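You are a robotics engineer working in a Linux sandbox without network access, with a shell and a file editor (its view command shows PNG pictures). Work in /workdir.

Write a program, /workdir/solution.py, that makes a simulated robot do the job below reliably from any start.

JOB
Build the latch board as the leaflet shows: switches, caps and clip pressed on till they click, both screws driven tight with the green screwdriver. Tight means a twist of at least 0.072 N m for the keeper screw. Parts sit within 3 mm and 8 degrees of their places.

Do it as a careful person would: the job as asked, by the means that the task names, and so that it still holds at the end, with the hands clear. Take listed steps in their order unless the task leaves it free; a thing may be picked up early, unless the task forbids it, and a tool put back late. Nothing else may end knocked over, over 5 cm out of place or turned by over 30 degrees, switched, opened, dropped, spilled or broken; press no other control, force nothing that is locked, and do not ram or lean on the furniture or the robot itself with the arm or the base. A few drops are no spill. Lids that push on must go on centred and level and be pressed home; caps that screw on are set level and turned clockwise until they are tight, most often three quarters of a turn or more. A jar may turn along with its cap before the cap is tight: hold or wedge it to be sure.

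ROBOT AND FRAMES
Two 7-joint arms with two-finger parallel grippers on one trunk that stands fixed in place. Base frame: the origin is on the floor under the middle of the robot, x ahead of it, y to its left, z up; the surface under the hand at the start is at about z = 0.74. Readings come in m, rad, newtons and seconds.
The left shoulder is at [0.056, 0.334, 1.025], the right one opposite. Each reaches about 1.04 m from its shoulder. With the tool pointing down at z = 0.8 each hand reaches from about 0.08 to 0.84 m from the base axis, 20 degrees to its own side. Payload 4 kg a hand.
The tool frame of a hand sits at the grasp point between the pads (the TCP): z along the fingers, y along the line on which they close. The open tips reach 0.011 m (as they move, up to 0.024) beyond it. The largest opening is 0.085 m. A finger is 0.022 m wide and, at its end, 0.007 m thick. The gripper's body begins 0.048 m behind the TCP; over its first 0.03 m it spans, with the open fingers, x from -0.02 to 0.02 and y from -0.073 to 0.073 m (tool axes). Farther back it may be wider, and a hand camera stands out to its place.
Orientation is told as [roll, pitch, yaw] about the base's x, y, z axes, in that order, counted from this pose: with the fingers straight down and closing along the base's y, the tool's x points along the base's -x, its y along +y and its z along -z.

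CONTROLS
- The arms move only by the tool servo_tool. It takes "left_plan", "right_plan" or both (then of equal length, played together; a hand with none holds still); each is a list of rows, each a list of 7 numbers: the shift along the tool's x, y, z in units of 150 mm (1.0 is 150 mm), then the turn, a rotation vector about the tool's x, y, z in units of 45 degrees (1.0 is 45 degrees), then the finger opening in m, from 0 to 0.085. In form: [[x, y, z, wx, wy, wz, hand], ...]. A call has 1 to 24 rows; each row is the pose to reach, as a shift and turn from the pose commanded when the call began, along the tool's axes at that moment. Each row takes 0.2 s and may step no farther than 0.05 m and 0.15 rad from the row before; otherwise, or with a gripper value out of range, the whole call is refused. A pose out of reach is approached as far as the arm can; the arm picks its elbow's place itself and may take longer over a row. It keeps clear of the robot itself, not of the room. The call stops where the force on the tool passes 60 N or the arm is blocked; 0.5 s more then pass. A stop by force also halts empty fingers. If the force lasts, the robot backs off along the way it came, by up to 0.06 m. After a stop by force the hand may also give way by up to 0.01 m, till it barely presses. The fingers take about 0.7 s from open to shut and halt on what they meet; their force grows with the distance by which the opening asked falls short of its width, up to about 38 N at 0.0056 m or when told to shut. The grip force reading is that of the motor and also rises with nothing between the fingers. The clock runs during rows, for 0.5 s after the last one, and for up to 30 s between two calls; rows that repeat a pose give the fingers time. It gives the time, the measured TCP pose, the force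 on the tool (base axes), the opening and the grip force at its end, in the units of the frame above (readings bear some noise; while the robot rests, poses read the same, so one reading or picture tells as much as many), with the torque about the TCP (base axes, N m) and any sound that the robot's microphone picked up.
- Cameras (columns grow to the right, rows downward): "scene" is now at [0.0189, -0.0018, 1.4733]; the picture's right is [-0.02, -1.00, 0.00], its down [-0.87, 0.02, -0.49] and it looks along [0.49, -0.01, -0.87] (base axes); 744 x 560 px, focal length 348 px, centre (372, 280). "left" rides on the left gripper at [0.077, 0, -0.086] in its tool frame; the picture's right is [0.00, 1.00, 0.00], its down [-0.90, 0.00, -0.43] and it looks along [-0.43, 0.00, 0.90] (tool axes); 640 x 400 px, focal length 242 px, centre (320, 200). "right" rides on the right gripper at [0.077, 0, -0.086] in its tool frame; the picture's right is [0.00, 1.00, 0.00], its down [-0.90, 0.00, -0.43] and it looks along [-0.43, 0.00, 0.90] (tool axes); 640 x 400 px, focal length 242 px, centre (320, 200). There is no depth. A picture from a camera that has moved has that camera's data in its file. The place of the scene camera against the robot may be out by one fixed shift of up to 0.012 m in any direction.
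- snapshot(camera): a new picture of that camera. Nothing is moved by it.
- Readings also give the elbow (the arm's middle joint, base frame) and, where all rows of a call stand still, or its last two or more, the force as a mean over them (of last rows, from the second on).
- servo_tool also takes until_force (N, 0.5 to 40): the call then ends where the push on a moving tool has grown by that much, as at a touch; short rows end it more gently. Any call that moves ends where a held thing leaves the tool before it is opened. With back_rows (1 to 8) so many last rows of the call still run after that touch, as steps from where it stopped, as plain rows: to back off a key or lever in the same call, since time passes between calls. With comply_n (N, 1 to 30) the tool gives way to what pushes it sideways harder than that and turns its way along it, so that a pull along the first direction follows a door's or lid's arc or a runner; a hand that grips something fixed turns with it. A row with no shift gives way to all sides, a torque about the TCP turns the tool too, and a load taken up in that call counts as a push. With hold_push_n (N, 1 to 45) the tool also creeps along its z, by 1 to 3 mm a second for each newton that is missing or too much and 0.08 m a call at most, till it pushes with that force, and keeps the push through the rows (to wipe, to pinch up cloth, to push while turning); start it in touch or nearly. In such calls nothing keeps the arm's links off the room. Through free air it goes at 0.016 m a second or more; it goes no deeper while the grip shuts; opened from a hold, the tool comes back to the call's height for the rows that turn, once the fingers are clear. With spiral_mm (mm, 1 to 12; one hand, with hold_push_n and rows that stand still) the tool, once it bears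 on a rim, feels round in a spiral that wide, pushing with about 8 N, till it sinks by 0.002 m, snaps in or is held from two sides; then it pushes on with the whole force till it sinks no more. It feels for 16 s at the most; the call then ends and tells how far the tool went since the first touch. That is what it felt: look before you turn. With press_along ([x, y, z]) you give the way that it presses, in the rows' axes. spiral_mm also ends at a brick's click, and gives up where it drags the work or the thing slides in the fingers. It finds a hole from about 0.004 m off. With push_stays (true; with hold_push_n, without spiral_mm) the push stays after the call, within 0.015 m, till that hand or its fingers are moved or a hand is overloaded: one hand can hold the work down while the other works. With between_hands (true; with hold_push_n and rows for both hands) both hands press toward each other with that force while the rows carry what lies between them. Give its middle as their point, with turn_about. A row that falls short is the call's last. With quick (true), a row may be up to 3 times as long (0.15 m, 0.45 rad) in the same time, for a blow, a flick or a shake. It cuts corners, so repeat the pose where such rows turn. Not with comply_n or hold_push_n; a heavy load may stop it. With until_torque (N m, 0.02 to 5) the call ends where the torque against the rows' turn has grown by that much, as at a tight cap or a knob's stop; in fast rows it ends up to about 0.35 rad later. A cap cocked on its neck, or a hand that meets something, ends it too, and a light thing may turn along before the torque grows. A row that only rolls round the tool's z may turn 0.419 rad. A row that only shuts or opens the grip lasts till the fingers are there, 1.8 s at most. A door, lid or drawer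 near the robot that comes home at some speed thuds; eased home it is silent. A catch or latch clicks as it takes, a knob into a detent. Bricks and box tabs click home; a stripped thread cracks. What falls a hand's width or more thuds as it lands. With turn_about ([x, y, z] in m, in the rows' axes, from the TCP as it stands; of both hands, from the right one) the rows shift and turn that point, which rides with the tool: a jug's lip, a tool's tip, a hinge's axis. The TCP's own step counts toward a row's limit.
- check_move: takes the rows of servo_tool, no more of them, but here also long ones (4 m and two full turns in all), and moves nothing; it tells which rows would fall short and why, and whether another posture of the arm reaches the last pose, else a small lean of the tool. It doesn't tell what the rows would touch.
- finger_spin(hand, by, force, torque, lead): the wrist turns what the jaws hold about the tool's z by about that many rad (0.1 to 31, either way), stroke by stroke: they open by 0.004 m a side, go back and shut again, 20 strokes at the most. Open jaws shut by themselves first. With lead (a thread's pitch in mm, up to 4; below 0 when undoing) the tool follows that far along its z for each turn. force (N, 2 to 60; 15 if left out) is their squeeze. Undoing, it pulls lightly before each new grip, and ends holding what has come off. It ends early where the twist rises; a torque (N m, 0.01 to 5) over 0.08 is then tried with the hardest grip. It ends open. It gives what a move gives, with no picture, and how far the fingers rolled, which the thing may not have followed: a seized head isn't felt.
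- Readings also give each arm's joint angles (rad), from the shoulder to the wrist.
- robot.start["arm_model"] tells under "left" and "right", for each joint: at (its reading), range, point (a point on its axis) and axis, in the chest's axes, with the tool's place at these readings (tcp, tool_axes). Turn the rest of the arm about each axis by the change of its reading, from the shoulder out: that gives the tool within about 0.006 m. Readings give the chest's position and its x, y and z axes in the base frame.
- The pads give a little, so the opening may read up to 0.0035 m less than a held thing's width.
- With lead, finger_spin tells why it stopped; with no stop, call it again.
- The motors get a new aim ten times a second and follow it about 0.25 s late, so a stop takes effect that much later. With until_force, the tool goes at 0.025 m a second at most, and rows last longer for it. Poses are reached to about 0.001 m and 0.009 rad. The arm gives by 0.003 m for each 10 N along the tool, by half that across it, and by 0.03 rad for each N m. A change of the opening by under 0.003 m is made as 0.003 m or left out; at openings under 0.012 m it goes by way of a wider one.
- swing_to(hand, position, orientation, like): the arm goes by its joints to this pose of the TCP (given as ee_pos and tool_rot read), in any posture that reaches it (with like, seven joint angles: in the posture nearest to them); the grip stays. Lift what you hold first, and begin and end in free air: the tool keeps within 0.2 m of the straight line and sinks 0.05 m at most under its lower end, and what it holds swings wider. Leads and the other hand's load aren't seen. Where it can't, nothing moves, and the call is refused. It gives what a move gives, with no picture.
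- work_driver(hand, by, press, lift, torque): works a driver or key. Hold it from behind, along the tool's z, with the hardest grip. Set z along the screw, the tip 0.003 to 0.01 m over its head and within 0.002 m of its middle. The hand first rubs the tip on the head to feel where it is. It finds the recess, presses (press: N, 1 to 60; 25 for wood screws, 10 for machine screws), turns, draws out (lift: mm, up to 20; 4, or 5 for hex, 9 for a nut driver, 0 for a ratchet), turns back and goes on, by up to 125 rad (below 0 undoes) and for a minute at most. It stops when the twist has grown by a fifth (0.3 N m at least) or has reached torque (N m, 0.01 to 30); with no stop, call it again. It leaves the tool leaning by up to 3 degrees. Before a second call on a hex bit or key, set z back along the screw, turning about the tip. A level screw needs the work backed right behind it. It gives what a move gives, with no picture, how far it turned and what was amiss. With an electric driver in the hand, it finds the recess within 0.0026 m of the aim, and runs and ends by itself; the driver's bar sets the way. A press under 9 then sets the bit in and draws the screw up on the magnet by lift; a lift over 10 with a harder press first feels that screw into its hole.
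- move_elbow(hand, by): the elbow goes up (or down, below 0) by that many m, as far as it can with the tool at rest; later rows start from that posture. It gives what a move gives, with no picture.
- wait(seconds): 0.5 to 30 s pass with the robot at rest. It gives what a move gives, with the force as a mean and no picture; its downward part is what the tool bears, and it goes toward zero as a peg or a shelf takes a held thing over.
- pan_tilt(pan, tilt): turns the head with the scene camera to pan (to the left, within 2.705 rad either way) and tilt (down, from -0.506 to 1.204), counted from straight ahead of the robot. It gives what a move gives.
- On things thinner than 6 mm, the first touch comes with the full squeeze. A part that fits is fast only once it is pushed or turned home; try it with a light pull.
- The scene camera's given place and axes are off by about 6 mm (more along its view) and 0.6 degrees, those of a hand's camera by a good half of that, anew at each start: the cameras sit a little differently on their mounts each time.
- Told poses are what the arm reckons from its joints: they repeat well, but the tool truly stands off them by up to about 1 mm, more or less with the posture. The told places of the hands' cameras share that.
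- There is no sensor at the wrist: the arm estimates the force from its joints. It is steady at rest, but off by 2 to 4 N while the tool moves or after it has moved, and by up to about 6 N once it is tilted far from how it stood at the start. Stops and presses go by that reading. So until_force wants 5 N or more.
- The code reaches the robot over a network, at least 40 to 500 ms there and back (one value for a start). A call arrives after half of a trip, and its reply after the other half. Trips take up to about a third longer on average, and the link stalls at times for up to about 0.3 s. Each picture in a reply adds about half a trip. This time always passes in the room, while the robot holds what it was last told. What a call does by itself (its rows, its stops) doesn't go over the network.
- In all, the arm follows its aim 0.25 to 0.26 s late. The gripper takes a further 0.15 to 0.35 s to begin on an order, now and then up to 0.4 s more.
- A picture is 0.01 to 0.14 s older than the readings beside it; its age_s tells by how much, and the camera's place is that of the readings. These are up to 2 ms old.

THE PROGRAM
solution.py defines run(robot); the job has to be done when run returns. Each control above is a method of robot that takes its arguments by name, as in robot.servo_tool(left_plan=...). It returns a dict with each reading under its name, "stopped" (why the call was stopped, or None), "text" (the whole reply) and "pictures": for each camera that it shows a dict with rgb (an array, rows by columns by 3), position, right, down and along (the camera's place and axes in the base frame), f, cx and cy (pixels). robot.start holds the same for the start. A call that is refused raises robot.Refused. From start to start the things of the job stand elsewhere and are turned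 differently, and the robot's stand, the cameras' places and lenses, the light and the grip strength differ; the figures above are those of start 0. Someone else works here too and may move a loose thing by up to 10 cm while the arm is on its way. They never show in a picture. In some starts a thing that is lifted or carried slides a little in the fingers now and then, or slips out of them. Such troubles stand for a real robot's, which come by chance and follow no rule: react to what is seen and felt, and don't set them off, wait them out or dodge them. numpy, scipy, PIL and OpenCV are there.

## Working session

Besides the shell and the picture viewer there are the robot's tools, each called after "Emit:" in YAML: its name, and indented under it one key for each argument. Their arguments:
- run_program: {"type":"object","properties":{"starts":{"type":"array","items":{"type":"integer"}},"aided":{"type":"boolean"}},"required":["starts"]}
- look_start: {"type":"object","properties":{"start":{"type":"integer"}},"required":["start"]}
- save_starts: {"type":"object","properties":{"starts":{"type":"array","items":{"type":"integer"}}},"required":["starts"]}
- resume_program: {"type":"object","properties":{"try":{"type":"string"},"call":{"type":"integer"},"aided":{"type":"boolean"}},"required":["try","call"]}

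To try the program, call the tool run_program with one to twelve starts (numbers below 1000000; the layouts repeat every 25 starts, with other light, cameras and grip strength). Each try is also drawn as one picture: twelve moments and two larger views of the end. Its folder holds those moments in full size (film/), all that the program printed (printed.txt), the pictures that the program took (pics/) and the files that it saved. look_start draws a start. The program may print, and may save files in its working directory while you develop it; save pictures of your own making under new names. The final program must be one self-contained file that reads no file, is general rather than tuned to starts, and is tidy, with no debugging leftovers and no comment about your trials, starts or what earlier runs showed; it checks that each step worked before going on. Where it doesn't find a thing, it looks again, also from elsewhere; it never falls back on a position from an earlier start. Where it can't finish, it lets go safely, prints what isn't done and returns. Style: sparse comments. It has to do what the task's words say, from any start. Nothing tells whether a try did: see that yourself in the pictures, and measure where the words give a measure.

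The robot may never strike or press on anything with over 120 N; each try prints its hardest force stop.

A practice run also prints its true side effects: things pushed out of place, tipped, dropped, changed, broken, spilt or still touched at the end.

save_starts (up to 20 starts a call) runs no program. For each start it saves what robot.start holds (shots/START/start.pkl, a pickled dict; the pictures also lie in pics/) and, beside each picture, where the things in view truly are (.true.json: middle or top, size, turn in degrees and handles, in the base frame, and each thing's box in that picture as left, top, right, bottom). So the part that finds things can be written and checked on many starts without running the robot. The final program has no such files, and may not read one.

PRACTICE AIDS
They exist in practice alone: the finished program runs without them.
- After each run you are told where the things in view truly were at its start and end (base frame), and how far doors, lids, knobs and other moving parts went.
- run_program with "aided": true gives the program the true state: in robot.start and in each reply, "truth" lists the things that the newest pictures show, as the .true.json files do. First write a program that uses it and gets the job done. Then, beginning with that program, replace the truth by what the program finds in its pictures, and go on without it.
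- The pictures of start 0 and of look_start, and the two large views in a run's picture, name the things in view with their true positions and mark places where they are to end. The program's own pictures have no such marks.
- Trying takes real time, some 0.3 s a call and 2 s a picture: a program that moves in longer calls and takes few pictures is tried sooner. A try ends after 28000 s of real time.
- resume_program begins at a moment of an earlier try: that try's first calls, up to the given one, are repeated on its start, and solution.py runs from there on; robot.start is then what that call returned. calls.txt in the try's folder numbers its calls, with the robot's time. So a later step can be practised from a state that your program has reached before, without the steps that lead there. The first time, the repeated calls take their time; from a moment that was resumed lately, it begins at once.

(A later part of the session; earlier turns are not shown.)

```bash
cd /workdir; cat src/80_job.py src/90_driver.py
```

```text
# ---------------------------------------------------------------- seating the parts

class Seat:
    """A part's place on the board. entry: how far above it (mm) the part first meets its posts;
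    leeway: how far above it the part may come to a stop and still be on them."""

    def __init__(self, kind, local, entry, leeway, clicks=False):
        self.kind, self.local, self.entry, self.leeway, self.clicks = kind, local, entry * MM, leeway * MM, clicks
        self.regrasps, self.arm, self.hand, self.snapped = 0, None, None, False

    def places(self, board):
        T = shifted(board @ self.local, EZ * 3.5 * MM * (self.kind is RETURN_SPRING))
        return turned(T, T[:3, 3], 0 if self.kind is KEEPER_SCREW else self.kind.rests[0][1])


def leaflet():
    switches = (BLACK_SWITCH, -58), (RED_SWITCH, 0), (GREY_SWITCH, 58)
    return ([Seat(kind, at(x, 30), 6.6, 3.5, True) for kind, x in switches]
            + [Seat(CAM_LEVER, at(x, y), 15, 2.5) for x, y in POSTS[:2]] + [Seat(LATCH_SLIDE, at(0, -30), 15, 2.5)]
            + [Seat(PUSH_CAP, at(x, y, 9), 6, 3.5, True) for x, y in POSTS]
            + [Seat(WIRE_CLIP, at(72, 0), 5, 3, True), Seat(RETURN_SPRING, at(84, -30, 4.9), 4, 3)]
            + [Seat(KEEPER_BAR, BAR_SEAT, 0, 3)] + [Seat(KEEPER_SCREW, at(x, 30, 24), 11, 1.5) for x in (-94, 94)])


PROBES = [(0, 0), (1.3, 0), (-1.3, 0), (0.7, 1.2), (0.7, -1.2), (2.6, 0), (-0.7, 1.2), (-0.7, -1.2), (-2.6, 0)]


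class Fitter(Hands):
    """Puts the parts on the board."""

    def __init__(self, robot):
        super().__init__(robot)
        self.seats = leaflet()

    def hover(self, arm, seat, local):
        """Brings the held part over its seat and measures both. Gives the view and the hand's pose at the seat."""
        self.travel(arm, shifted(self.bench.board @ local @ inv(arm.load.T), EZ * (seat.entry + 6 * MM)))
        view = arm.look()
        if seat.kind is not RETURN_SPRING and not self.measure_hold(arm, view) and seat.regrasps < 3:
            seat.regrasps += 1
            raise Trouble(f"the {seat.kind.name} slid in the fingers")
        self.measure_board([view], (self.bench.board @ local)[:3, 3], [(seat.kind.shape, arm.T @ arm.load.T)])
        return view, self.bench.board @ local @ inv(arm.load.T)

    def find_bar(self, view, others=()):
        """Where the loose bar lies on the board, beginning from the line that its colour draws."""
        P = self.bench.board @ BAR_SEAT
        pixels = np.argwhere(tinted(view, "yellow") & (view.blind == 0))[:, ::-1]
        x, y, _ = apply(inv(P), view.ground(pixels, P[2, 3] + 0.007)).T
        near = (np.abs(x) < 0.08) & (np.abs(y) < 0.04)
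        if near.sum() > 200 and np.ptp(x[near]) > 0.06:
            slope, offset = np.polyfit(x[near], y[near], 1)
            P = P @ pose(EY * offset, rot(EZ * slope))
        T, found = fit(BAR, P, [view], slack([0.1, 2, 0.5], [1, 0.3, 1.5]), P[:3, :3], others)
        return lengthwise(view, KEEPER_BAR, T, others), found

    def align_bar(self, seat):
        """Swings the bar back over its posts if it has shifted."""
        arm, views, holes = seat.arm, [], np.outer([-1, 1], EX * 0.094)
        for _ in range(4):
            P = self.bench.board @ BAR_SEAT
            views.append(self.inspect(P[:3, 3], 0.19, views[-1:]))
            self.measure_board(views[-1:], P[:3, 3])
            P, (T, found) = self.bench.board @ BAR_SEAT, self.find_bar(views[-1])
            if found > 0.35 and np.linalg.norm((apply(T, holes) - apply(P, holes))[:, :2], axis=1).max() < 3 * MM:
                return
            if found > 0.35:
                goal = self.bench.board @ seat.hand
                self.travel(arm, shifted(T @ inv(P) @ goal, EZ * 0.025), 0.024)
                arm.feel_down(T @ inv(P) @ goal)
                arm.play([arm.T] * 4, 0.0)
                arm.through(shifted(arm.T, EZ * 2 * MM), shifted(goal, EZ * 2 * MM), goal, step=2 * MM, rest=1, until_force=10)
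                self.let_go(arm)
        raise Trouble("the keeper bar would not line up with its posts")

    def thread_bar(self, arm, seat, view, T):
        """Feels a screw into the loose bar's hole and draws the bar over the post. Gives the corrected seat pose."""
        board = self.bench.board
        mouth = apply(board, seat.local[:3, 3] - EZ * 5 * MM)
        screw = [(SCREW, arm.T @ arm.load.T)]
        bar, _ = fit(BAR, board @ BAR_SEAT, [view], slack([2, 2, 0.2], [0.05, 0.05, 1]), about=mouth, others=screw,
                     reaches=(10, 8, 6, 4, 3, 2, 1.5))
        bar = lengthwise(view, KEEPER_BAR, bar, screw)
        aside = (apply(bar @ inv(board @ BAR_SEAT), mouth) - mouth) * [1, 1, 0]
        ahead, across = unit(T[:3, 2] * [1, 1, 0]), T[:3, 1]
        for a, b in PROBES:
            P = shifted(T, (a * ahead + b * across) * MM)
            arm.through(shifted(arm.T, EZ * max(P[2, 3] + 0.014 - arm.T[2, 3], 0)), shifted(P, aside + EZ * 0.014), rest=1)
            arm.feel_down(shifted(P, aside + EZ * 0.005), 5)
            if arm.T[2, 3] - P[2, 3] < 0.007:
                arm.through(shifted(P, EZ * 0.006), step=2 * MM, rest=1)
                return P
        raise Trouble("the screw did not find the bar's hole")

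    def insert(self, arm, seat, goal):
        """Lowers the held part onto its posts. Tells whether it snapped home."""
        kind, local, snaps = seat.kind, inv(self.bench.board) @ goal, self.link.snaps
        for _ in range(3):
            view, T = self.hover(arm, seat, local)
            if kind is KEEPER_SCREW:
                T = self.thread_bar(arm, seat, view, T)
            else:
                arm.through(shifted(T, EZ * (seat.entry + 2 * MM)), rest=1)
            if arm.feel_down(shifted(T, -EZ * (0 if kind is RETURN_SPRING else 2 * MM))) and kind is RETURN_SPRING:
                arm.rise(MM)
            if arm.T[2, 3] - T[2, 3] > seat.leeway and self.link.snaps == snaps and seat.entry:
                arm.push(5 if kind is KEEPER_SCREW else 10, 3, spiral_mm=3)
            if self.link.snaps > snaps:
                return True
            if arm.T[2, 3] - T[2, 3] < max(seat.leeway, 0.35 * seat.entry * (kind is not KEEPER_SCREW)):
                if seat.clicks and kind.shape is not SWITCH:
                    arm.push(28)
                    arm.rise(MM)
                return self.link.snaps > snaps
            arm.rise(seat.entry + 0.008)
        raise Trouble(f"the {kind.name} would not go onto its seat")

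    def touch(self, arm, seat, R):
        """Sets the shut fingertips on a part; tells how far above its seated top they come to rest."""
        top = apply(self.bench.board @ seat.local, EZ * seat.kind.shape.corners[:, 2].max())
        tips = np.vstack([gripper(0).solids[k].rings[-1] for k in (5, 9)]) @ R.T
        T = pose(top - tips[tips[:, 2] < tips[:, 2].min() + 0.5 * MM].mean(0), R)
        if not arm.is_at(T, 0.06, 35):
            self.travel(arm, shifted(T, EZ * 0.025), 0.0)
        arm.through(shifted(T, EZ * 0.025), rest=2, grip=0.0)
        arm.through(shifted(T, EZ * 0.008), rest=2)
        arm.feel_down(shifted(T, -EZ * 3 * MM))
        return arm.T[2, 3] - T[2, 3]

    def press(self, seat):
        """Presses a part home till it snaps."""
        arm, snaps = seat.arm, self.link.snaps
        there = self.touch(arm, seat, (self.bench.board @ seat.hand)[:3, :3]) > -2 * MM
        for force in (30, 38, 45):
            if there and self.link.snaps == snaps:
                arm.push(force)
        seat.snapped = self.link.snaps > snaps
        arm.through(shifted(arm.T, EZ * 0.04), rest=1, grip=0.035)

    def bed(self, seat):
        """Rubs the spring to and fro till it lies flat in its pocket; tells whether it does."""
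        arm, R = seat.arm, (self.bench.board @ seat.hand)[:3, :3]
        R, along = rot(np.cross(R[:, 2], -EZ)) @ R, self.bench.board[:3, 0]
        for reach in (2, 3.5, 5, 0):
            high = self.touch(arm, seat, R)
            if high > 1.5 * MM and reach:
                rub = [shifted(arm.T, along * reach * MM * np.sin(a)) for a in np.linspace(0, 2 * np.pi, 17)]
                arm.play(rub, hold_push_n=7)
            arm.through(shifted(arm.T, EZ * 0.035), rest=1, grip=0.035)
            if high < 1.5 * MM:
                return True
        return False

    def verify(self, view, seat):
        """The pose in which the part shows at its seat; None if it does not show there."""
        kind, P, others = seat.kind, self.bench.board @ seat.local, self.on_board(seat.local)
        self.measure_board([view], P[:3, 3], [(kind.shape, P)])
        P = self.bench.board @ seat.local
        if kind is KEEPER_BAR:
            T, found = self.find_bar(view, others)
            return T if found > 0.35 and looks_like(view, kind, T) else None
        T, found = fit_from([(0, 0, 3), (0, 0, 6)], kind.shape, P, [view], slack([1.5, 1.5, 0.5], [1, 1, 2]), P[:3, :3],
                            unit(P[:3, 3] - view.eye), others)
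        if looks_like(view, kind, P if kind in SHINY else T) and found > 0.25:
            return P if kind in SHINY else T
        return None

    def sits(self, seat, T):
        P, middle = self.bench.board @ seat.local, seat.kind.middle
        return T is not None and dist(apply(T, middle), apply(P, middle)) < 2.5 * MM

    def check(self, seat):
        """Looks at a seat, from elsewhere too unless the part shows to sit there. Gives its pose or None."""
        views = [self.look(seat.arm)]
        poses = [self.verify(views[0], seat)]
        while len(views) < 3 and not self.sits(seat, poses[-1]):
            views.append(self.inspect((self.bench.board @ seat.local)[:3, 3], 0.15 + 0.4 * seat.kind.radius, views))
            poses.append(self.verify(views[-1], seat))
        return next((T for T in poses[::-1] if T is not None), None)

    def install(self, seat):
        kind = seat.kind
        if seat.hand is None:
            if kind is KEEPER_SCREW:
                self.align_bar(self.seats[-3])
            transfer = self.take(kind, seat.places(self.bench.board))
            seat.snapped = self.insert(transfer.arm, seat, transfer.goal)
            seat.arm, seat.hand = transfer.arm, inv(self.bench.board) @ transfer.arm.T
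            self.let_go(transfer.arm, 0.035)
        if seat.clicks and not seat.snapped:
            self.verify(self.look(seat.arm), seat)
            self.press(seat)
        propped = kind is RETURN_SPRING and not self.bed(seat)
        T = seat.places(self.bench.board)[0] if propped else self.check(seat)
        place = (self.bench.board @ seat.local)[:3, 3]
        if not self.sits(seat, T) and not seat.snapped:
            hand, seat.hand = seat.hand, None
            self.tumbled.add(kind)
            if T is not None:
                self.bench.loose.append(Part(kind, 0, T, 1))
            if T is not None or self.search(kind, place, (0.26,)) or self.fish(kind, place, [(kind.shape, self.bench.board @ seat.local)]):
                raise Trouble(f"the {kind.name} was not on its seat")
            seat.hand = hand
            print(f"the {kind.name} went onto its seat, but does not show clearly there")
        self.bench.failed = []
        self.bench.seated.append((kind.shape, seat.local))


# ---------------------------------------------------------------- driving the screws

TIP = np.array([108, 0, 0]) * MM
STROKE = 1.5 * np.pi
MOST_LEAN = 15 * DEG
FLATS = 30.4 * MM
BEHIND = [pose([-0.047, 0, 0], np.c_[s * EY, s * EZ, EX]) for s in (1, -1)]
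NECK = pose([-0.006, 0, 0.002], np.c_[EX, -EY, -EZ])
AFTER, BESIDE = (0, 0, -0.075), (0.04, 0, -0.05)


def exchange(giver):
    """Where the driver passes between the hand at its neck and the hand behind it."""
    x, z = unit([0, giver.side, -1]), unit([0, giver.side, 1])
    return pose([0.5, 0, 0.86], np.c_[x, np.cross(z, x), z])


def stance(arm, place, tip):
    """How the hand stands as a stroke begins at this place, and its lean, which is no more than the reach asks."""
    across = np.cross(-EZ, unit((place - arm.shoulder) * [1, 1, 0]))
    for lean in np.arange(0, 25, 0.5) * DEG:
        R = rot(across * lean) @ DOWN
        reach, _, _, twist = arm.posture(pose(place + 0.012 * EZ - R @ tip, R))
        if reach < 0.712:
            break
    return R @ rot(-EZ * (twist + STROKE / 2 + 0.2)), lean


class Job(Fitter):
    """Adds the work with the screwdriver."""

    def __init__(self, robot):
        super().__init__(robot)
        self.driver_home = None

    def fit_driver(self, arm, views, others, freedom, pitches=(0, -3, 3, -7, 7, -12, 12, -18, 18)):
        """Finds the driver in a hand from views that are given in that hand's frame."""
        starts = [turn(EY, pitch * DEG) @ arm.load.T for pitch in pitches] + [arm.load.T @ at(x, 0) for x in (-5, 5)]
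        T, found = max((fit(DRIVER, T, views, freedom, others=others, reaches=(8, 6, 4, 3, 2, 1.5), about=np.zeros(3))
                        for T in starts), key=lambda f: f[1])
        if found < 0.3:
            raise Trouble("the screwdriver does not show where the hand should hold it")
        arm.load.T = T
        return found

    def measure_driver(self, arm):
        views = [a.look().seen_from(arm.T) for a in self.arms]
        hands = [(gripper(a.opening), inv(arm.T) @ a.T) for a in self.arms]
        return self.fit_driver(arm, views, hands, slack([3, 0.5, 3], [0.5, 3, 0.5]))

    def true_up(self, arm):
        """Measures the tip from three sides with the other hand's camera, so that the camera's errors cancel."""
        views = []
        for twist in np.copysign(2 * np.pi / 3, arm.twist) * np.array([1, 0, -1]):
            arm.roll(twist - arm.twist)
            views.append(self.other(arm).look().seen_from(arm.T))
        return self.fit_driver(arm, views, [(gripper(arm.opening), np.eye(4))], slack([2, 1, 2], [1.5, 2, 0.5]))

    def meet(self, giver):
        """Brings the driver to the exchange, and the other hand before it. Gives that hand's grasp."""
        taker, back = self.other(giver), giver.wields
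        D = exchange(taker if back else giver)
        self.travel(giver, D @ inv(giver.load.T))
        G = NECK if back else min(BEHIND, key=lambda G: taker.strain(D @ G))
        self.travel(taker, D @ G @ pose(BESIDE if back else AFTER), 0.055, alone=False)
        return G

    def seize(self, arm, tries):
        """Shuts the hand on the handle, rolled on till the pads lie on its flats. Gives the turn that undoes that."""
        start, step, widths = arm.T, -np.copysign(np.pi / 8, arm.twist), []
        while True:
            k = len(widths) if len(widths) < tries else int(np.argmin(widths))
            arm.through(start @ turn(EZ, k * step), rest=1)
            arm.play([start @ turn(EZ, k * step)] * 5, 0.0)
            if arm.opening < FLATS or k < len(widths) or tries == 1:
                return turn(EZ, -k * step)
            widths.append(arm.opening)
            arm.set_grip(0.05)

    def hand_over(self, giver):
        """Passes the driver from a grip at its neck to one from behind, or back."""
        taker, back, G = self.other(giver), giver.wields, self.meet(giver)
        self.measure_driver(giver)
        D = giver.T @ giver.load.T
        taker.through(D @ G @ pose([0, 0, -0.04]), D @ G, step=0.005, rest=1, until_force=10)
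        if not taker.is_at(D @ G, 0.006):
            taker.through(taker.T @ pose([0, 0, -0.07]))
            raise Trouble("the second hand met the screwdriver too soon")
        roll = self.seize(taker, 1 if back else 8)
        if not 0.02 < taker.opening < 0.04:
            taker.set_grip(0.055)
            taker.through(taker.T @ pose([0, 0, -0.07]))
            raise Trouble("the second hand did not close on the screwdriver")
        held = inv(taker.T @ roll) @ D
        held[1, 3] = 0
        giver.load, taker.load, taker.width = None, Part(SCREWDRIVER, 0, held, 1), taker.opening
        giver.set_grip(0.055)
        giver.through(giver.T @ pose([0, 0, -0.03]), giver.T @ pose(AFTER if back else BESIDE), rest=1)
        self.measure_driver(taker)

    def put_driver_down(self):
        for arm in self.arms:
            if arm.wields:
                self.hand_over(arm)
        for arm in self.arms:
            if arm.load and arm.strain(self.driver_home @ inv(arm.load.T)) < 0.9:
                self.lay_down(arm, self.driver_home, 0)
            elif arm.load:
                self.set_aside(arm)

    def fetch_driver(self, arm):
        """Gets the driver into this hand, held from behind, and measures its tip."""
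        if arm.wields:
            self.meet(arm)
        else:
            self.put_driver_down()
            giver = self.other(arm)
            self.take(SCREWDRIVER, [exchange(giver)], giver)
            self.measure_hold(giver, giver.look())
            self.hand_over(giver)
        self.true_up(arm)
        if np.hypot(*apply(arm.load.T, TIP)[:2]) > 0.01:
            self.hand_over(arm)
            raise Trouble("the screwdriver sat askew in the hand")

    def spot_driver(self):
        self.lose(self.find(SCREWDRIVER, self.bench.board[:3, 3])[0])
        return self.find(SCREWDRIVER, self.bench.board[:3, 3])[0]

    def mark_driver(self):
        self.driver_home = self.spot_driver().T

    def return_driver(self):
        self.put_driver_down()
        for _ in range(3):
            driver, home = self.spot_driver(), self.driver_home
            if dist(driver.place, apply(home, SCREWDRIVER.middle)) < 0.02 and driver.T[:3, 0] @ home[:3, 0] > np.cos(12 * DEG):
                return
            self.lay_down(self.take(SCREWDRIVER, [home]).arm, home, 0)
        raise Trouble("the screwdriver would not stay in its place")

    def head(self, seat):
        return apply(self.bench.board @ seat.local, EZ * 4.2 * MM)

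    def aim(self, arm, seat, R):
        """Measures the board from two sides of a screw, and corrects the hand's camera by the difference."""
        tip, views, drivers, heads = apply(arm.load.T, TIP), [], [], []
        for side in (R @ rot(EZ * np.pi), R):
            self.travel(arm, pose(self.head(seat) + EZ * 0.012 - side @ tip, side))
            views.append(arm.look())
            drivers.append((DRIVER, arm.T @ arm.load.T))
        for some in (views, views[1:]):
            if max(self.measure_board(some, self.head(seat), drivers) for _ in range(2)) < 0.3:
                raise Trouble("the board does not show where it should lie")
            heads.append(self.head(seat))
        arm.mount = pose(R=rot(np.cross((heads[1] - heads[0]) @ R, tip) / (tip @ tip))) @ arm.mount

    def line_up(self, arm, seat, R):
        """Measures the board and the tip afresh. Gives the hand's pose with the tip on the head."""
        view = arm.look()
        self.measure_board([view], self.head(seat), [(DRIVER, arm.T @ arm.load.T)])
        self.fit_driver(arm, [view.seen_from(arm.T)], [(gripper(arm.opening), np.eye(4))],
                        slack([0.01, 0.5, 1], [1, 0.01, 0.01]), (0,))
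        return pose(self.head(seat) - R @ apply(arm.load.T, TIP), R)

    def twirl(self, arm, angle, step, torque):
        """Turns the driver about its tip while pressing; tells whether the twist came up to this torque."""
        start, tip = arm.T, pose(apply(arm.load.T, TIP))
        poses = [start @ tip @ turn(EZ, a) @ inv(tip) for a in np.arange(0, angle + step / 2, step)]
        return "torque grew" in arm.play(poses, hold_push_n=10, until_torque=torque)["text"]

    def withdraw(self, arm, seat):
        """Eases the tip out of a tight screw. If the board rises with it, it is set down and the tip wiggled."""
        start, board = arm.T, self.bench.board
        far = apply(board, seat.local[:3, 3] * [-1, 1, 0])
        for wiggle in (0, 0.04, 0.1):
            arm.play([shifted(start @ turn(EZ, -wiggle * (k % 2)), EZ * 0.3 * MM * min(k, 20)) for k in range(23)])
            others = self.on_board() + [(DRIVER, arm.T @ arm.load.T)]
            T, _ = fit(BOARD, board, [arm.look()], slack([1.5, 1.5, 0.2], [0.5, 2, 0.5]), board[:3, :3], others, about=far)
            if (T @ seat.local - board @ seat.local)[2, 3] < 2.2 * MM:
                break
            arm.through(start, step=MM, until_force=10)
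        arm.rise(0.03)

    def wielder(self, seat):
        """The arm for a screw: the same for both, unless it would have to lean too far."""
        def lean(arm, x):
            return stance(arm, apply(self.bench.board, seat.local[:3, 3] * [x, 1, 1]), 0.162 * EZ)[1]
        arm = min(self.arms, key=lambda a: max(lean(a, 1), lean(a, -1)) - DEG * a.wields)
        return arm if lean(arm, 1) < MOST_LEAN + DEG * arm.wields else self.other(arm)

    def drive(self, seat):
        """Turns a screw in, stroke by stroke, till it is tight."""
        arm, heights = self.wielder(seat), []
        self.fetch_driver(arm)
        R = stance(arm, self.head(seat), apply(arm.load.T, TIP))[0]
        self.aim(arm, seat, R)
        while len(heights) < 3 or len(heights) < 13 and np.ptp(heights[-3:]) > 0.5 * MM:
            T = self.line_up(arm, seat, R)
            for _ in range(2):
                arm.through(shifted(T, EZ * 0.004), rest=2)
            arm.feel_down(shifted(T, -EZ * 0.012), 5)
            tight = self.twirl(arm, STROKE, 0.14, 0.3) and self.twirl(arm, 0.8, 0.08, 0.22)
            heights.append(arm.T[2, 3])
            depth = (self.head(seat) - apply(arm.T @ arm.load.T, TIP))[2]
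            self.report(len(heights), apply(arm.T @ arm.load.T, TIP) - self.head(seat), tight)
            if tight and depth > 3 * MM:
                return self.withdraw(arm, seat)
            arm.rise(0.004, step=MM)
            arm.rise(0.008 + max(depth, 0))
            arm.roll(0.4 - (angle_about(T[:3, 0], arm.T[:3, 0], T[:3, 2]) + 0.4) % (2 * np.pi))
        raise Trouble("the screw does not follow the screwdriver")

    def report(self, *a):
        pass

    def finish(self):
        """Puts away what the hands hold, and parks them."""
        with contextlib.suppress(Trouble):
            self.insist(self.put_driver_down if self.driver_home is not None else self.recover, tries=3)
        for arm in self.arms:
            with contextlib.suppress(Trouble):
                self.insist(self.park, arm, tries=3)


def run(robot):
    job = Job(robot)
    steps = ([("find the board and the parts", job.survey)]
             + [(f"seat the {seat.kind.name}", functools.partial(job.install, seat)) for seat in job.seats]
             + [("find the screwdriver", job.mark_driver)]
             + [("drive a screw tight", functools.partial(job.drive, seat)) for seat in job.seats[-2:]]
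             + [("put the screwdriver back", job.return_driver)])
    try:
        while steps:
            job.insist(steps[0][1])
            steps.pop(0)
    except Trouble:
        print("not done:", ", ".join(name for name, _ in steps))
    job.finish()
```

```bash
cd /workdir; cat src/50_kinds.py src/60_bench.py; cat dev/trace.py dev/r3.py
```

```text
# ---------------------------------------------------------------- kinds of parts

# Colours as (log red / green, log blue / green), less those of the mat.
TINTS = {"mat": (0, 0), "plain": (0.16, 0.12), "red": (0.98, 0.02), "orange": (0.66, -0.45), "wood": (0.39, -0.27),
         "yellow": (0.34, -0.84), "blue": (-0.17, 0.55), "green": (-0.45, -0.36)}
UPRIGHT, UPSIDE_DOWN, ON_EDGE, ON_END = np.eye(4), turn(EX, np.pi), turn(EX, -np.pi / 2), turn(EY, np.pi / 2)


class Grip:
    """A way to pinch a part, in mm. lean: how far (degrees) the hand may lean if it is to seat the part from
    this grip; None if the grip only serves to lay the part down another way."""

    def __init__(self, point, axis, width, lean=None):
        self.point, self.axis, self.width, self.lean = np.array(point) * MM, axis, width * MM, lean


class Kind:
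    """rests: the ways it can lie, each with the turn after which it looks the same again. It is seated from
    the first of them, and the first `usual` are the likely ones."""

    def __init__(self, name, shape, tint, rests, grips, usual=1):
        self.name, self.shape, self.tint, self.grips, self.usual = name, shape, tint, grips, usual
        self.rests = []
        for T, period in rests:
            corners = apply(T, shape.corners)
            low, high = corners.min(0), corners.max(0)
            self.rests.append((pose(-np.r_[(low + high)[:2] / 2, low[2]]) @ T, period * DEG))
        self.middle = (shape.corners.min(0) + shape.corners.max(0)) / 2
        self.radius = float(np.linalg.norm(shape.corners - self.middle, axis=1).max())
        self.skin = np.vstack([solid.skin(1.5 * MM) for solid in shape.solids])
        self.volume = sum(ConvexHull(solid.corners).volume for solid in shape.solids)

    def lying(self, rest, x, y, yaw):
        return pose([x, y, TABLE], rot(EZ * yaw)) @ self.rests[rest][0]


def switch_kind(name, tint):
    return Kind(name, SWITCH, tint, [(UPRIGHT, 360), (UPSIDE_DOWN, 360), (ON_EDGE, 360), (inv(ON_END), 360)],
                [Grip((6.5, 0, 5), EY, 17.2, 30), Grip((0, 0, 5), EZ, 10)])


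BLACK_SWITCH, GREY_SWITCH = switch_kind("black switch", "plain"), switch_kind("grey switch", "plain")
RED_SWITCH = switch_kind("red switch", "red")
CAM_LEVER = Kind("cam lever", LEVER, "orange", [(UPRIGHT, 360), (UPSIDE_DOWN, 360), (ON_EDGE @ UPSIDE_DOWN, 360)],
                 [Grip((-12.5, 2, 4.4), EX, 41, 25), Grip((0, 0, 4.4), EY, 16), Grip((-14, 0, 4.4), EZ, 8.8)])
LATCH_SLIDE = Kind("latch slide", SLIDE, "plain", [(UPRIGHT, 360), (UPSIDE_DOWN, 360), (ON_EDGE, 360)],
                   [Grip((x, 0, 4.5), EY, 16, 30) for x in (0, -20, 15)] + [Grip((0, 0, 4.5), EZ, 9)])
PUSH_CAP = Kind("cap", CAP, "blue", [(UPRIGHT, 0), (ON_END, 360), (UPSIDE_DOWN, 0)], [Grip((0, 0, 5), EY, 14, 25)])
WIRE_CLIP = Kind("clip", CLIP, "green", [(UPRIGHT, 180), (ON_END, 360), (ON_EDGE, 360), (UPSIDE_DOWN, 180)],
                 [Grip((0, 0, 9), EX, 14, 25), Grip((0, 0, 9), EY, 14, 25)], usual=3)
RETURN_SPRING = Kind("spring", SPRING, "plain", [(UPRIGHT, 180)], [Grip((0, 0, 0), EY, 9.7, 25)])
KEEPER_BAR = Kind("keeper bar", BAR, "yellow", [(UPRIGHT, 180), (ON_EDGE, 180)],
                  [Grip((x, 0, 4), EY, 12.4, 30) for x in (0, -30, 30)] + [Grip((x, 0, 4), EY, 12.4) for x in (-60, 60)]
                  + [Grip((0, 0, 4), EZ, 8)])
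KEEPER_SCREW = Kind("screw", SCREW, "plain", [(turn(EY, 81 * DEG), 360), (UPSIDE_DOWN, 0)], [Grip((0, 0, 2), EY, 8, 7)])
SCREWDRIVER = Kind("screwdriver", DRIVER, "green", [(turn(EY, 4 * DEG), 360)],
                   [Grip((-6, 0, 0), EY, 25, 12), Grip((-6, 0, 7), EY, 25)]
                   + [Grip((x, 0, z), EY, 32) for x in (-50, -70) for z in (0, 7)])
KINDS = (BLACK_SWITCH, RED_SWITCH, GREY_SWITCH, CAM_LEVER, LATCH_SLIDE, PUSH_CAP, WIRE_CLIP, RETURN_SPRING, KEEPER_BAR,
         KEEPER_SCREW, SCREWDRIVER)
SHINY = (KEEPER_SCREW, RETURN_SPRING)
TERMINALS = np.array([(x, y, 6) for x in (18, 20, 22) for y in (-4, 4)]) * MM


# ---------------------------------------------------------------- the bench

CORNER, CELL, CELLS = np.array([0.24, -0.75]), 0.003, (260, 500)
CREDIBLE = 0.66


class Relief:
    """The height of whatever stands on the table, mm by mm."""

    def __init__(self, heights, things):
        self.fine = cv2.resize(heights, None, fx=CELL / MM, fy=CELL / MM, interpolation=cv2.INTER_NEAREST)
        solids = [(apply(T, solid.corners), margin) for shape, T, margin in things for solid in shape.solids]
        for corners, margin in solids:
            hull = cv2.convexHull(np.stack(self.index(corners)[::-1], 1).astype(np.int32))
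            u, v, w, h = np.array(cv2.boundingRect(hull)) + [-4, -4, 8, 8]
            patch = self.fine[max(v, 0):v + h, max(u, 0):u + w]
            mask = cv2.fillConvexPoly(np.zeros(patch.shape, np.uint8), hull - [max(u, 0), max(v, 0)], 1)
            np.maximum(patch, corners[:, 2].max() * grown(mask, margin), out=patch)
        self.coarse = cv2.dilate(self.fine, np.ones((9, 9), np.uint8)) + 2 * MM

    def index(self, points):
        index = ((points[..., :2] - CORNER + CELL / 2) / MM).astype(int)
        return tuple(np.clip(index[..., k], 0, n - 1) for k, n in enumerate(self.fine.shape))

    def room(self, T, opening, load=None):
        """How far the hand, with the points of its load, may sink from this pose."""
        ends, rest = gripper_skin(int(round(min(opening, WIDE) / MM)))
        ends, rest = apply(T, ends), apply(T, rest if load is None else np.vstack([rest, load]))
        return min((ends[:, 2] - self.fine[self.index(ends)]).min(), (rest[:, 2] - self.coarse[self.index(rest)]).min())


class Bench:
    """What is known of the table: the board, the loose and the seated parts, and what else is in the way."""

    def __init__(self):
        self.cells = np.dstack([*(np.indices(CELLS) * CELL + CORNER[:, None, None]), np.full(CELLS, TABLE)])
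        self.board, self.fixture, self.tape = None, None, -1.0
        self.loose, self.seated, self.failed = [], [], []
        self.big = self.clutter = np.zeros(CELLS, bool)
        self.heights = np.full(CELLS, TABLE, np.float32)

    def cell(self, points):
        index = np.rint((points[..., :2] - CORNER) / CELL).astype(int)
        return tuple(np.clip(index[..., k], 0, n - 1) for k, n in enumerate(CELLS))

    def footprint(self, shape, T, margin):
        mask = np.zeros(CELLS, np.uint8)
        for solid in shape.solids:
            cv2.fillConvexPoly(mask, cv2.convexHull(np.stack(self.cell(apply(T, solid.corners))[::-1], 1).astype(np.int32)), 1)
        return grown(mask, margin)

    def chart(self, views, tumbled=()):
        """Takes stock of the table from views all over it."""
        seen, bare, yellow = (np.zeros(CELLS, bool) for _ in range(3))
        for view in views:
            uv = view.pixels(self.cells)
            shown = view.shows(uv) & (np.linalg.norm(self.cells - view.eye, axis=2) < 0.45)
            u, v = np.rint(uv[shown]).astype(int).T
            seen |= shown
            bare[shown] |= ~view.taken[v, u]
            yellow[shown] |= tinted(view, "yellow")[v, u]
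        taken, yellow = seen & ~bare, yellow & ~bare
        bulky = ndimage.binary_opening(ndimage.binary_fill_holes(taken & ~grown(yellow)), np.ones((17, 17)))
        if self.board is None:
            self.find_board(views, bulky)
            self.find_bounds(bulky, yellow)
        taken &= np.abs(apply(inv(self.fixture), self.cells)[..., 0] - self.tape) > 0.014
        self.clutter, self.loose = taken & ~self.footprint(FIXTURE, self.fixture, 3) & ~grown(self.big, 2), []
        self.take_in([part for view in views for kind in KINDS for part in self.spot(view, kind, any_rest=kind in tumbled)])

    def find_bounds(self, bulky, yellow):
        """Notes the tape, the leaflet's stand and other big things."""
        local = apply(inv(self.fixture), self.cells)
        counts, edges = np.histogram(local[yellow][:, 0], np.arange(-0.8, -0.2, CELL))
        if counts.max() * CELL > 0.25:
            self.tape = float(np.mean(edges[:-1][counts > counts.max() / 2])) + CELL / 2
        behind = np.cumsum(np.maximum.accumulate(bulky & (local[..., 1] > 0.11), 0), 0)
        self.big = (bulky & ~self.footprint(FIXTURE, self.fixture, 3)) | (behind > 0)
        stand = np.minimum(2.1 * CELL * ndimage.maximum_filter(behind, 5), 0.3)
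        self.heights = np.float32(TABLE + np.maximum(stand, 0.045 * (self.big & (behind == 0))))

    def find_board(self, views, bulky):
        labels, count = ndimage.label(bulky)
        fits = []
        for label in range(1, count + 1):
            centre, size, angle = cv2.minAreaRect(self.cells[labels == label][:, :2].astype(np.float32) / MM)
            if abs(max(size) - 258) + abs(min(size) - 122) < 60:
                start = at(*centre, TABLE / MM + 10, angle + 90 * (size[0] < size[1]))
                near = sorted(views, key=lambda v: dist(v.ground(v.centre, TABLE), start[:3, 3]))[:4]
                for half in (0, np.pi):
                    T, _ = fit(FIXTURE, start @ turn(EZ, half), near, slack([4, 4, 0.1], [0.01, 0.01, 2]))
                    fits.append(fit(BOARD, T, near, slack([3, 3, 0.3], [0.02, 0.02, 1])) + (T,))
        if not any(found > 0.3 for _, found, _ in fits):
            raise Trouble("the board was not found")
        self.board, _, self.fixture = max(fits, key=lambda f: f[1])

    def spot(self, view, kind, near=None, within=1.0, any_rest=False):
        """The loose parts of this kind that a view shows on this side of the tape."""
        if not hasattr(view, "table"):
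            view.table = view.ground(np.dstack(np.indices(view.blind.shape)[::-1]), TABLE)
            covers = [view.cover(shape, T) for shape, T, _ in self.mounted()]
            view.hidden = grown(np.any(covers + [self.big[self.cell(view.table)]], 0))
        hidden = view.hidden
        if kind is KEEPER_BAR:
            hidden = hidden | (np.abs(apply(inv(self.fixture), view.table)[..., 0] - self.tape) < 0.011)
        if kind is SCREWDRIVER:
            parts = driver_sightings(view, self.big[self.cell(view.table)])
        else:
            parts = sightings(view, kind, hidden, near, within, any_rest)
        return [p for p in parts if p.score > CREDIBLE and self.ours(p.place)]

    def take_in(self, parts):
        """Notes the best reading of each thing seen, in place of what was thought to lie there."""
        kept = []
        for part in sorted(parts, key=lambda p: -p.score - p.kind.radius):
            if not any(self.clash(part, other) for other in kept):
                kept.append(part)
                self.clutter = self.clutter & ~self.footprint(part.kind.shape, part.T, 3)
        self.loose = [old for old in self.loose if not any(self.clash(old, part) for part in kept)] + kept

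    def forget(self, part):
        """Counts what was taken for a part as clutter."""
        self.loose.remove(part)
        self.clutter = self.clutter | self.footprint(part.kind.shape, part.T, 0)

    @staticmethod
    def clash(a, b):
        return dist(a.place, b.place) < (0.6 * a.kind.radius + 0.002 if a.kind is b.kind else 0.007) or any(
            q.kind.shape.depth(apply(inv(q.T), p.place)) > -MM for p, q in ((a, b), (b, a)))

    def unexplained(self, kind):
        """Where things lie that no view has made out, those nearest in size to this kind first."""
        labels, count = ndimage.label(self.clutter, np.ones((3, 3)))
        spots = [self.cells[labels == label] for label in range(1, count + 1)]
        spots = [s for s in spots if len(s) > 1 and self.ours(s.mean(0)) and 0.3 < s[0, 0] < 0.92 and s[0, 1] > -0.55]
        return [s.mean(0) for s in sorted(spots, key=lambda s: abs(np.log(dist(s.min(0), s.max(0)) / (2 * kind.radius))))]

    def ours(self, place):
        return apply(inv(self.fixture), place)[0] > self.tape - 0.035

    def mounted(self):
        return [(FIXTURE, self.fixture, 1), (BOARD, self.board, 0)] + [
            (shape, self.board @ local, 0) for shape, local in self.seated]

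    def relief(self, without=None, clutter=True):
        clutter = ndimage.binary_opening(self.clutter, np.ones((2, 2))) & clutter
        return Relief(np.maximum(self.heights, np.float32(TABLE + 0.02) * clutter),
                      self.mounted() + [(p.kind.shape, p.T, 2) for p in self.loose if p is not without])

    def free_spot(self, kind, without=None):
        """A place within easy reach of both arms with room all round it."""
        taken = self.relief(without).fine[1::3, 1::3] > TABLE + MM
        room = np.minimum(ndimage.distance_transform_edt(~taken) * CELL, kind.radius + 0.06)
        x, y = self.cells[..., 0], self.cells[..., 1]
        merit = room - 0.1 * np.hypot(1.5 * (x - 0.47), y) - (x < 0.34)
        return self.cells[np.unravel_index(np.argmax(merit), CELLS)]


# ---- development tracing
import re, pickle, traceback, time as _time
np.set_printoptions(precision=1, suppress=True, linewidth=220)
_LOG = open('log.txt', 'w'); _N = [0, 0, 0.0]; _DEPTH = [0]; _JOINTS = []; _JOB = []
def log(*a):
    print(f"{_N[0]:4d} {_N[2]:6.0f} " + ' ' * _DEPTH[0], *a, file=_LOG, flush=True)
def fmt(x):
    if isinstance(x, Arm): return x.name[0].upper()
    if isinstance(x, Kind): return x.name
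    if isinstance(x, Seat): return f"<{x.kind.name} {x.local[0,3]*1000:.0f},{x.local[1,3]*1000:.0f}>"
    if isinstance(x, Part): return f"<{x.kind.name} r{x.rest} {x.place[:2]*1000} yaw{np.arctan2(*(x.T@inv(x.kind.rests[x.rest][0]))[1::-1,0])/DEG:.0f} s{x.score:.2f}>"
    if isinstance(x, Transfer): return f"<T {fmt(x.arm)} w{x.grip.width*1000:.0f}/{x.opening*1000:.0f} lean{np.arccos(min(1,-x.tool[2,2]))/DEG:.0f} roll{x.roll/DEG:.0f} st{x.arm.strain(x.tool):.1f} ->{x.rest} g{apply(inv(x.G),x.grip.point)*1000}>"
    if isinstance(x, View): return f"pic{getattr(x,'n','?')}"
    if isinstance(x, np.ndarray) and x.shape == (4, 4): return f"{x[:3,3]*1000}{rotvec(x)/DEG}"
    if isinstance(x, np.ndarray) and x.shape == (3,): return f"{x*1000}"
    if isinstance(x, np.ndarray): return '..'
    if isinstance(x, (float, np.floating)): return f"{x:.3g}"
    if isinstance(x, (tuple, list)): return '(' + ' '.join(fmt(k) for k in x[:4]) + ')'
    if isinstance(x, (Bench, Shape, Hands, dict)): return ''
    return str(x)[:60]
_call = Link.call
def _traced_call(self, control, **k):
    r = _call(self, control, **k); _N[0] += 1; _N[2] = r.get('time', _N[2])
    if control == 'snapshot': return r
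    _JOINTS.append((_N[0], {a: r[a] for a in r if 'joint angles' in a or 'ee_pos' in a or 'tool_rot' in a}))
    hand = k.get('hand') or ('left' if 'left_plan' in k else 'right')
    s = [re.sub(r'; the commanded pose.*', '', l).replace('the force on the tool changed by as much as was asked', 'FORCE') for l in r['text'].split('\n') if not re.match(r'(left|right)[_ ]|chest|head pan|time|stops so far|hardest', l)]
    o = {a: b for a, b in k.items() if 'plan' not in a and a not in ('press_along', 'turn_about', 'like', 'orientation', 'position')}
    if s or o or _VERBOSE: log('.', hand[0], len(k.get(hand + '_plan', [])), o or '', np.array(r[hand + '_ee_pos']) * 1000, 'F', np.array(r[hand + '_wrist_force']), f"Mz{r[hand+'_moment'][2]:.2f} w{r[hand+'_opening']*1000:.1f}", ' | '.join(s)[:260])
    return r
Link.call = _traced_call; _VERBOSE = False
_look = Arm.look
_VIEWS = []
def _traced_look(self):
    v = _look(self); v.n = _N[0]; _VIEWS.append(dict(n=v.n, arm=self.name, T=self.T, cam=v.T, w=self.opening, f=v.f, centre=v.centre, mat=self.mat, load=self.load and (self.load.kind.name, self.load.T), board=_JOB[0].bench.board, truth=self.link.readings.get('truth'), jpg=cv2.imencode('.png', v.rgb.astype('u1'))[1])); _true_hold(self); return v
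Arm.look = _traced_look
def _wrap(owner, name, after=None, before=True):
    f = owner[name] if isinstance(owner, dict) else getattr(owner, name)
    def g(*a, **k):
        if before: log(name, *[fmt(x) for x in a])
        pre = after(a, None, None) if after else None
        _DEPTH[0] += 1
        try: r = f(*a, **k)
        except Exception as e:
            _DEPTH[0] -= 1; log('!!', name, type(e).__name__, e); raise
        _DEPTH[0] -= 1
        if after: log('=', name, after(a, r, pre or 0))
        elif r is not None or not before: log('=', name, fmt(r))
        return r
    if isinstance(owner, dict): owner[name] = g
    else: setattr(owner, name, g)
def _hold(a, r, pre):
    if pre is None: return [a[1].load.T]
    k = a[1].load.kind
    return f"{fmt(a[2])} ok {r} d{(apply(a[1].load.T,k.middle)-apply(pre[0],k.middle))*1000} r{rotvec(a[1].load.T@inv(pre[0]))/DEG}"
def _board(a, r, pre):
    b = a[0].bench.board
    if pre is None: return [b]
    return f"{fmt(a[1])} found {fmt(r)} d{(apply(b@inv(pre[0]),a[2])-a[2])*1000} r{rotvec(b@inv(pre[0]))/DEG}"
for _n in 'install take pick lay_down insert press shove recover regroup survey inspect lose fetch_driver return_driver drive hand_over thread_bar report set_aside search withdraw finish bed fish align_bar seize'.split():
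    if hasattr(Job, _n): _wrap(Job, _n)
for _n in 'approach find touch'.split(): _wrap(Job, _n, before=False)
_wrap(globals(), 'plan', before=False)
def _drv(a, r, pre):
    if pre is None: return [a[1].load.T]
    return f"found {fmt(r)} tip {apply(a[1].load.T,TIP)*1000} d{(apply(a[1].load.T,TIP)-apply(pre[0],TIP))*1000} r{rotvec(a[1].load.T@inv(pre[0]))/DEG}"
_wrap(Job, 'measure_driver', _drv, False); _wrap(Job, 'true_up', _drv, False); _wrap(Job, 'line_up', lambda a, r, pre: [0] if pre is None else f'tip {apply(a[1].load.T,TIP)*1000} head {a[0].head(a[2])*1000}', False)
def _ver(a, r, pre):
    if pre is None: return [0]
    P = a[0].bench.board @ a[2].local
    return f"{fmt(a[1])} " + ('NONE' if r is None else f"{(apply(r,a[2].kind.middle)-apply(P,a[2].kind.middle))*1000} r{rotvec(r@inv(P))/DEG}")
_wrap(Job, 'verify', _ver, False)
_NAMES = {'clip': 'wire clip', 'cap': 'push cap', 'spring': 'spring', 'screw': 'keeper screw', 'black switch': 'black micro', 'red switch': 'red micro', 'grey switch': 'grey micro'}
def _true_hold(arm):
    if not arm.load or not arm.link.readings.get('truth'): return
    p = apply(arm.T @ arm.load.T, arm.load.kind.middle); n = _NAMES.get(arm.load.kind.name, arm.load.kind.name)
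    c = [t for t in arm.link.readings['truth'] if n in t['name'] and 'centre' in t and dist(t['centre'], p) < 0.03]
    if c:
        t = min(c, key=lambda t: dist(t['centre'], p)); log('  truth in hand', (t['centre'] - p) @ arm.T[:3, :3] * 1000, 'tilt', t.get('tilt'))
_wrap(Job, 'measure_hold', _hold, False); _wrap(Job, 'measure_board', _board, False)
_wrap(Job, 'find_bar', lambda a, r, pre: [0] if pre is None else f"{fmt(a[1])} {fmt(inv(a[0].bench.board @ BAR_SEAT) @ r[0])} {r[1]:.2f}", False)
_wrap(globals(), 'plan_pinch', before=False)
_HULLS = []
def _hull(a, r, pre):
    if pre is None: return [0]
    b = a[0]
    _HULLS.append(dict(views=[v.n for v in a[1]], kind=a[2].name, place=a[3], within=a[4], known=[T for _, T in a[5]], board=b.board, fixture=b.fixture, tape=b.tape, big=b.big, heights=b.heights, seated=len(b.seated), loose=[(p.kind.name, p.rest, p.T) for p in b.loose]))
    pickle.dump(_HULLS, open('hulls.pkl', 'wb'))
    return 'NONE' if r is None else f"{len(r)} mid {r.mean(0)*1000} size {np.ptp(r,axis=0)*1000} low {r[:,2].min()*1000:.1f}"
_wrap(Bench, 'hull', _hull, False)
_init = Job.__init__
def _traced_init(self, robot): _init(self, robot); _JOB.append(self)
Job.__init__ = _traced_init
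_run = run
def run(robot):
    try: _run(robot)
    except Exception: log(traceback.format_exc()); print(traceback.format_exc()[-150:])
    finally: log('end'); pickle.dump(_JOINTS, open('joints.pkl', 'wb')); pickle.dump(_VIEWS, open('views.pkl', 'wb'))


_hover = Fitter.hover
def _dropping_hover(self, arm, seat, local):
    if not hasattr(seat, 'dropped'):
        seat.dropped = True
        p = apply(self.bench.board, np.array([_RNG.uniform(-125, 125), _RNG.uniform(-65, 55), 0]) * MM)
        if seat.kind.radius > 0.05: p = apply(self.bench.board, np.array([_RNG.uniform(-60, 60), _RNG.uniform(-75, 25), 0]) * MM)
        for yaw in (_RNG.uniform(-50, 50), 0):
            P = self.bench.board @ local
            T = pose(np.r_[p[:2], 0.795 + 0.012 * (seat.kind is KEEPER_SCREW)], rot(EZ * yaw * DEG) @ P[:3, :3]) @ inv(arm.load.T)
            if arm.strain(T) < 0.95: break
        if arm.strain(T) < 0.95:
            self.travel(arm, T)
            load, arm.load = arm.load, None
            arm.set_grip(arm.opening + 0.008); arm.play([arm.T] * 3); arm.look()
            n = _NAMES.get(load.kind.name, load.kind.name); q = apply(arm.T @ load.T, load.kind.middle)
            log('DROPPED', load.kind.name, apply(inv(self.bench.board), q) * 1000, [(apply(inv(self.bench.board), t['centre']) * 1000, t.get('tilt')) for t in self.link.readings['truth'] if n in t['name'] and 'centre' in t and dist(t['centre'], q) < 0.15])
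            raise Dropped(load.kind, q)
    return _hover(self, arm, seat, local)
Fitter.hover = _dropping_hover
def _run(robot):
    global _RNG
    _RNG = np.random.default_rng(int(abs(robot.start['left_ee_pos'][0]) * 1e5) + 1)
    job = Job(robot); job.survey()
    for seat in job.seats:
        try: job.insist(job.install, seat, tries=6)
        except Trouble:
            log('GAVE UP', seat.kind.name); print('gave up', seat.kind.name)
            if seat.kind in (CAM_LEVER, LATCH_SLIDE, KEEPER_BAR): break
    job.finish()
```

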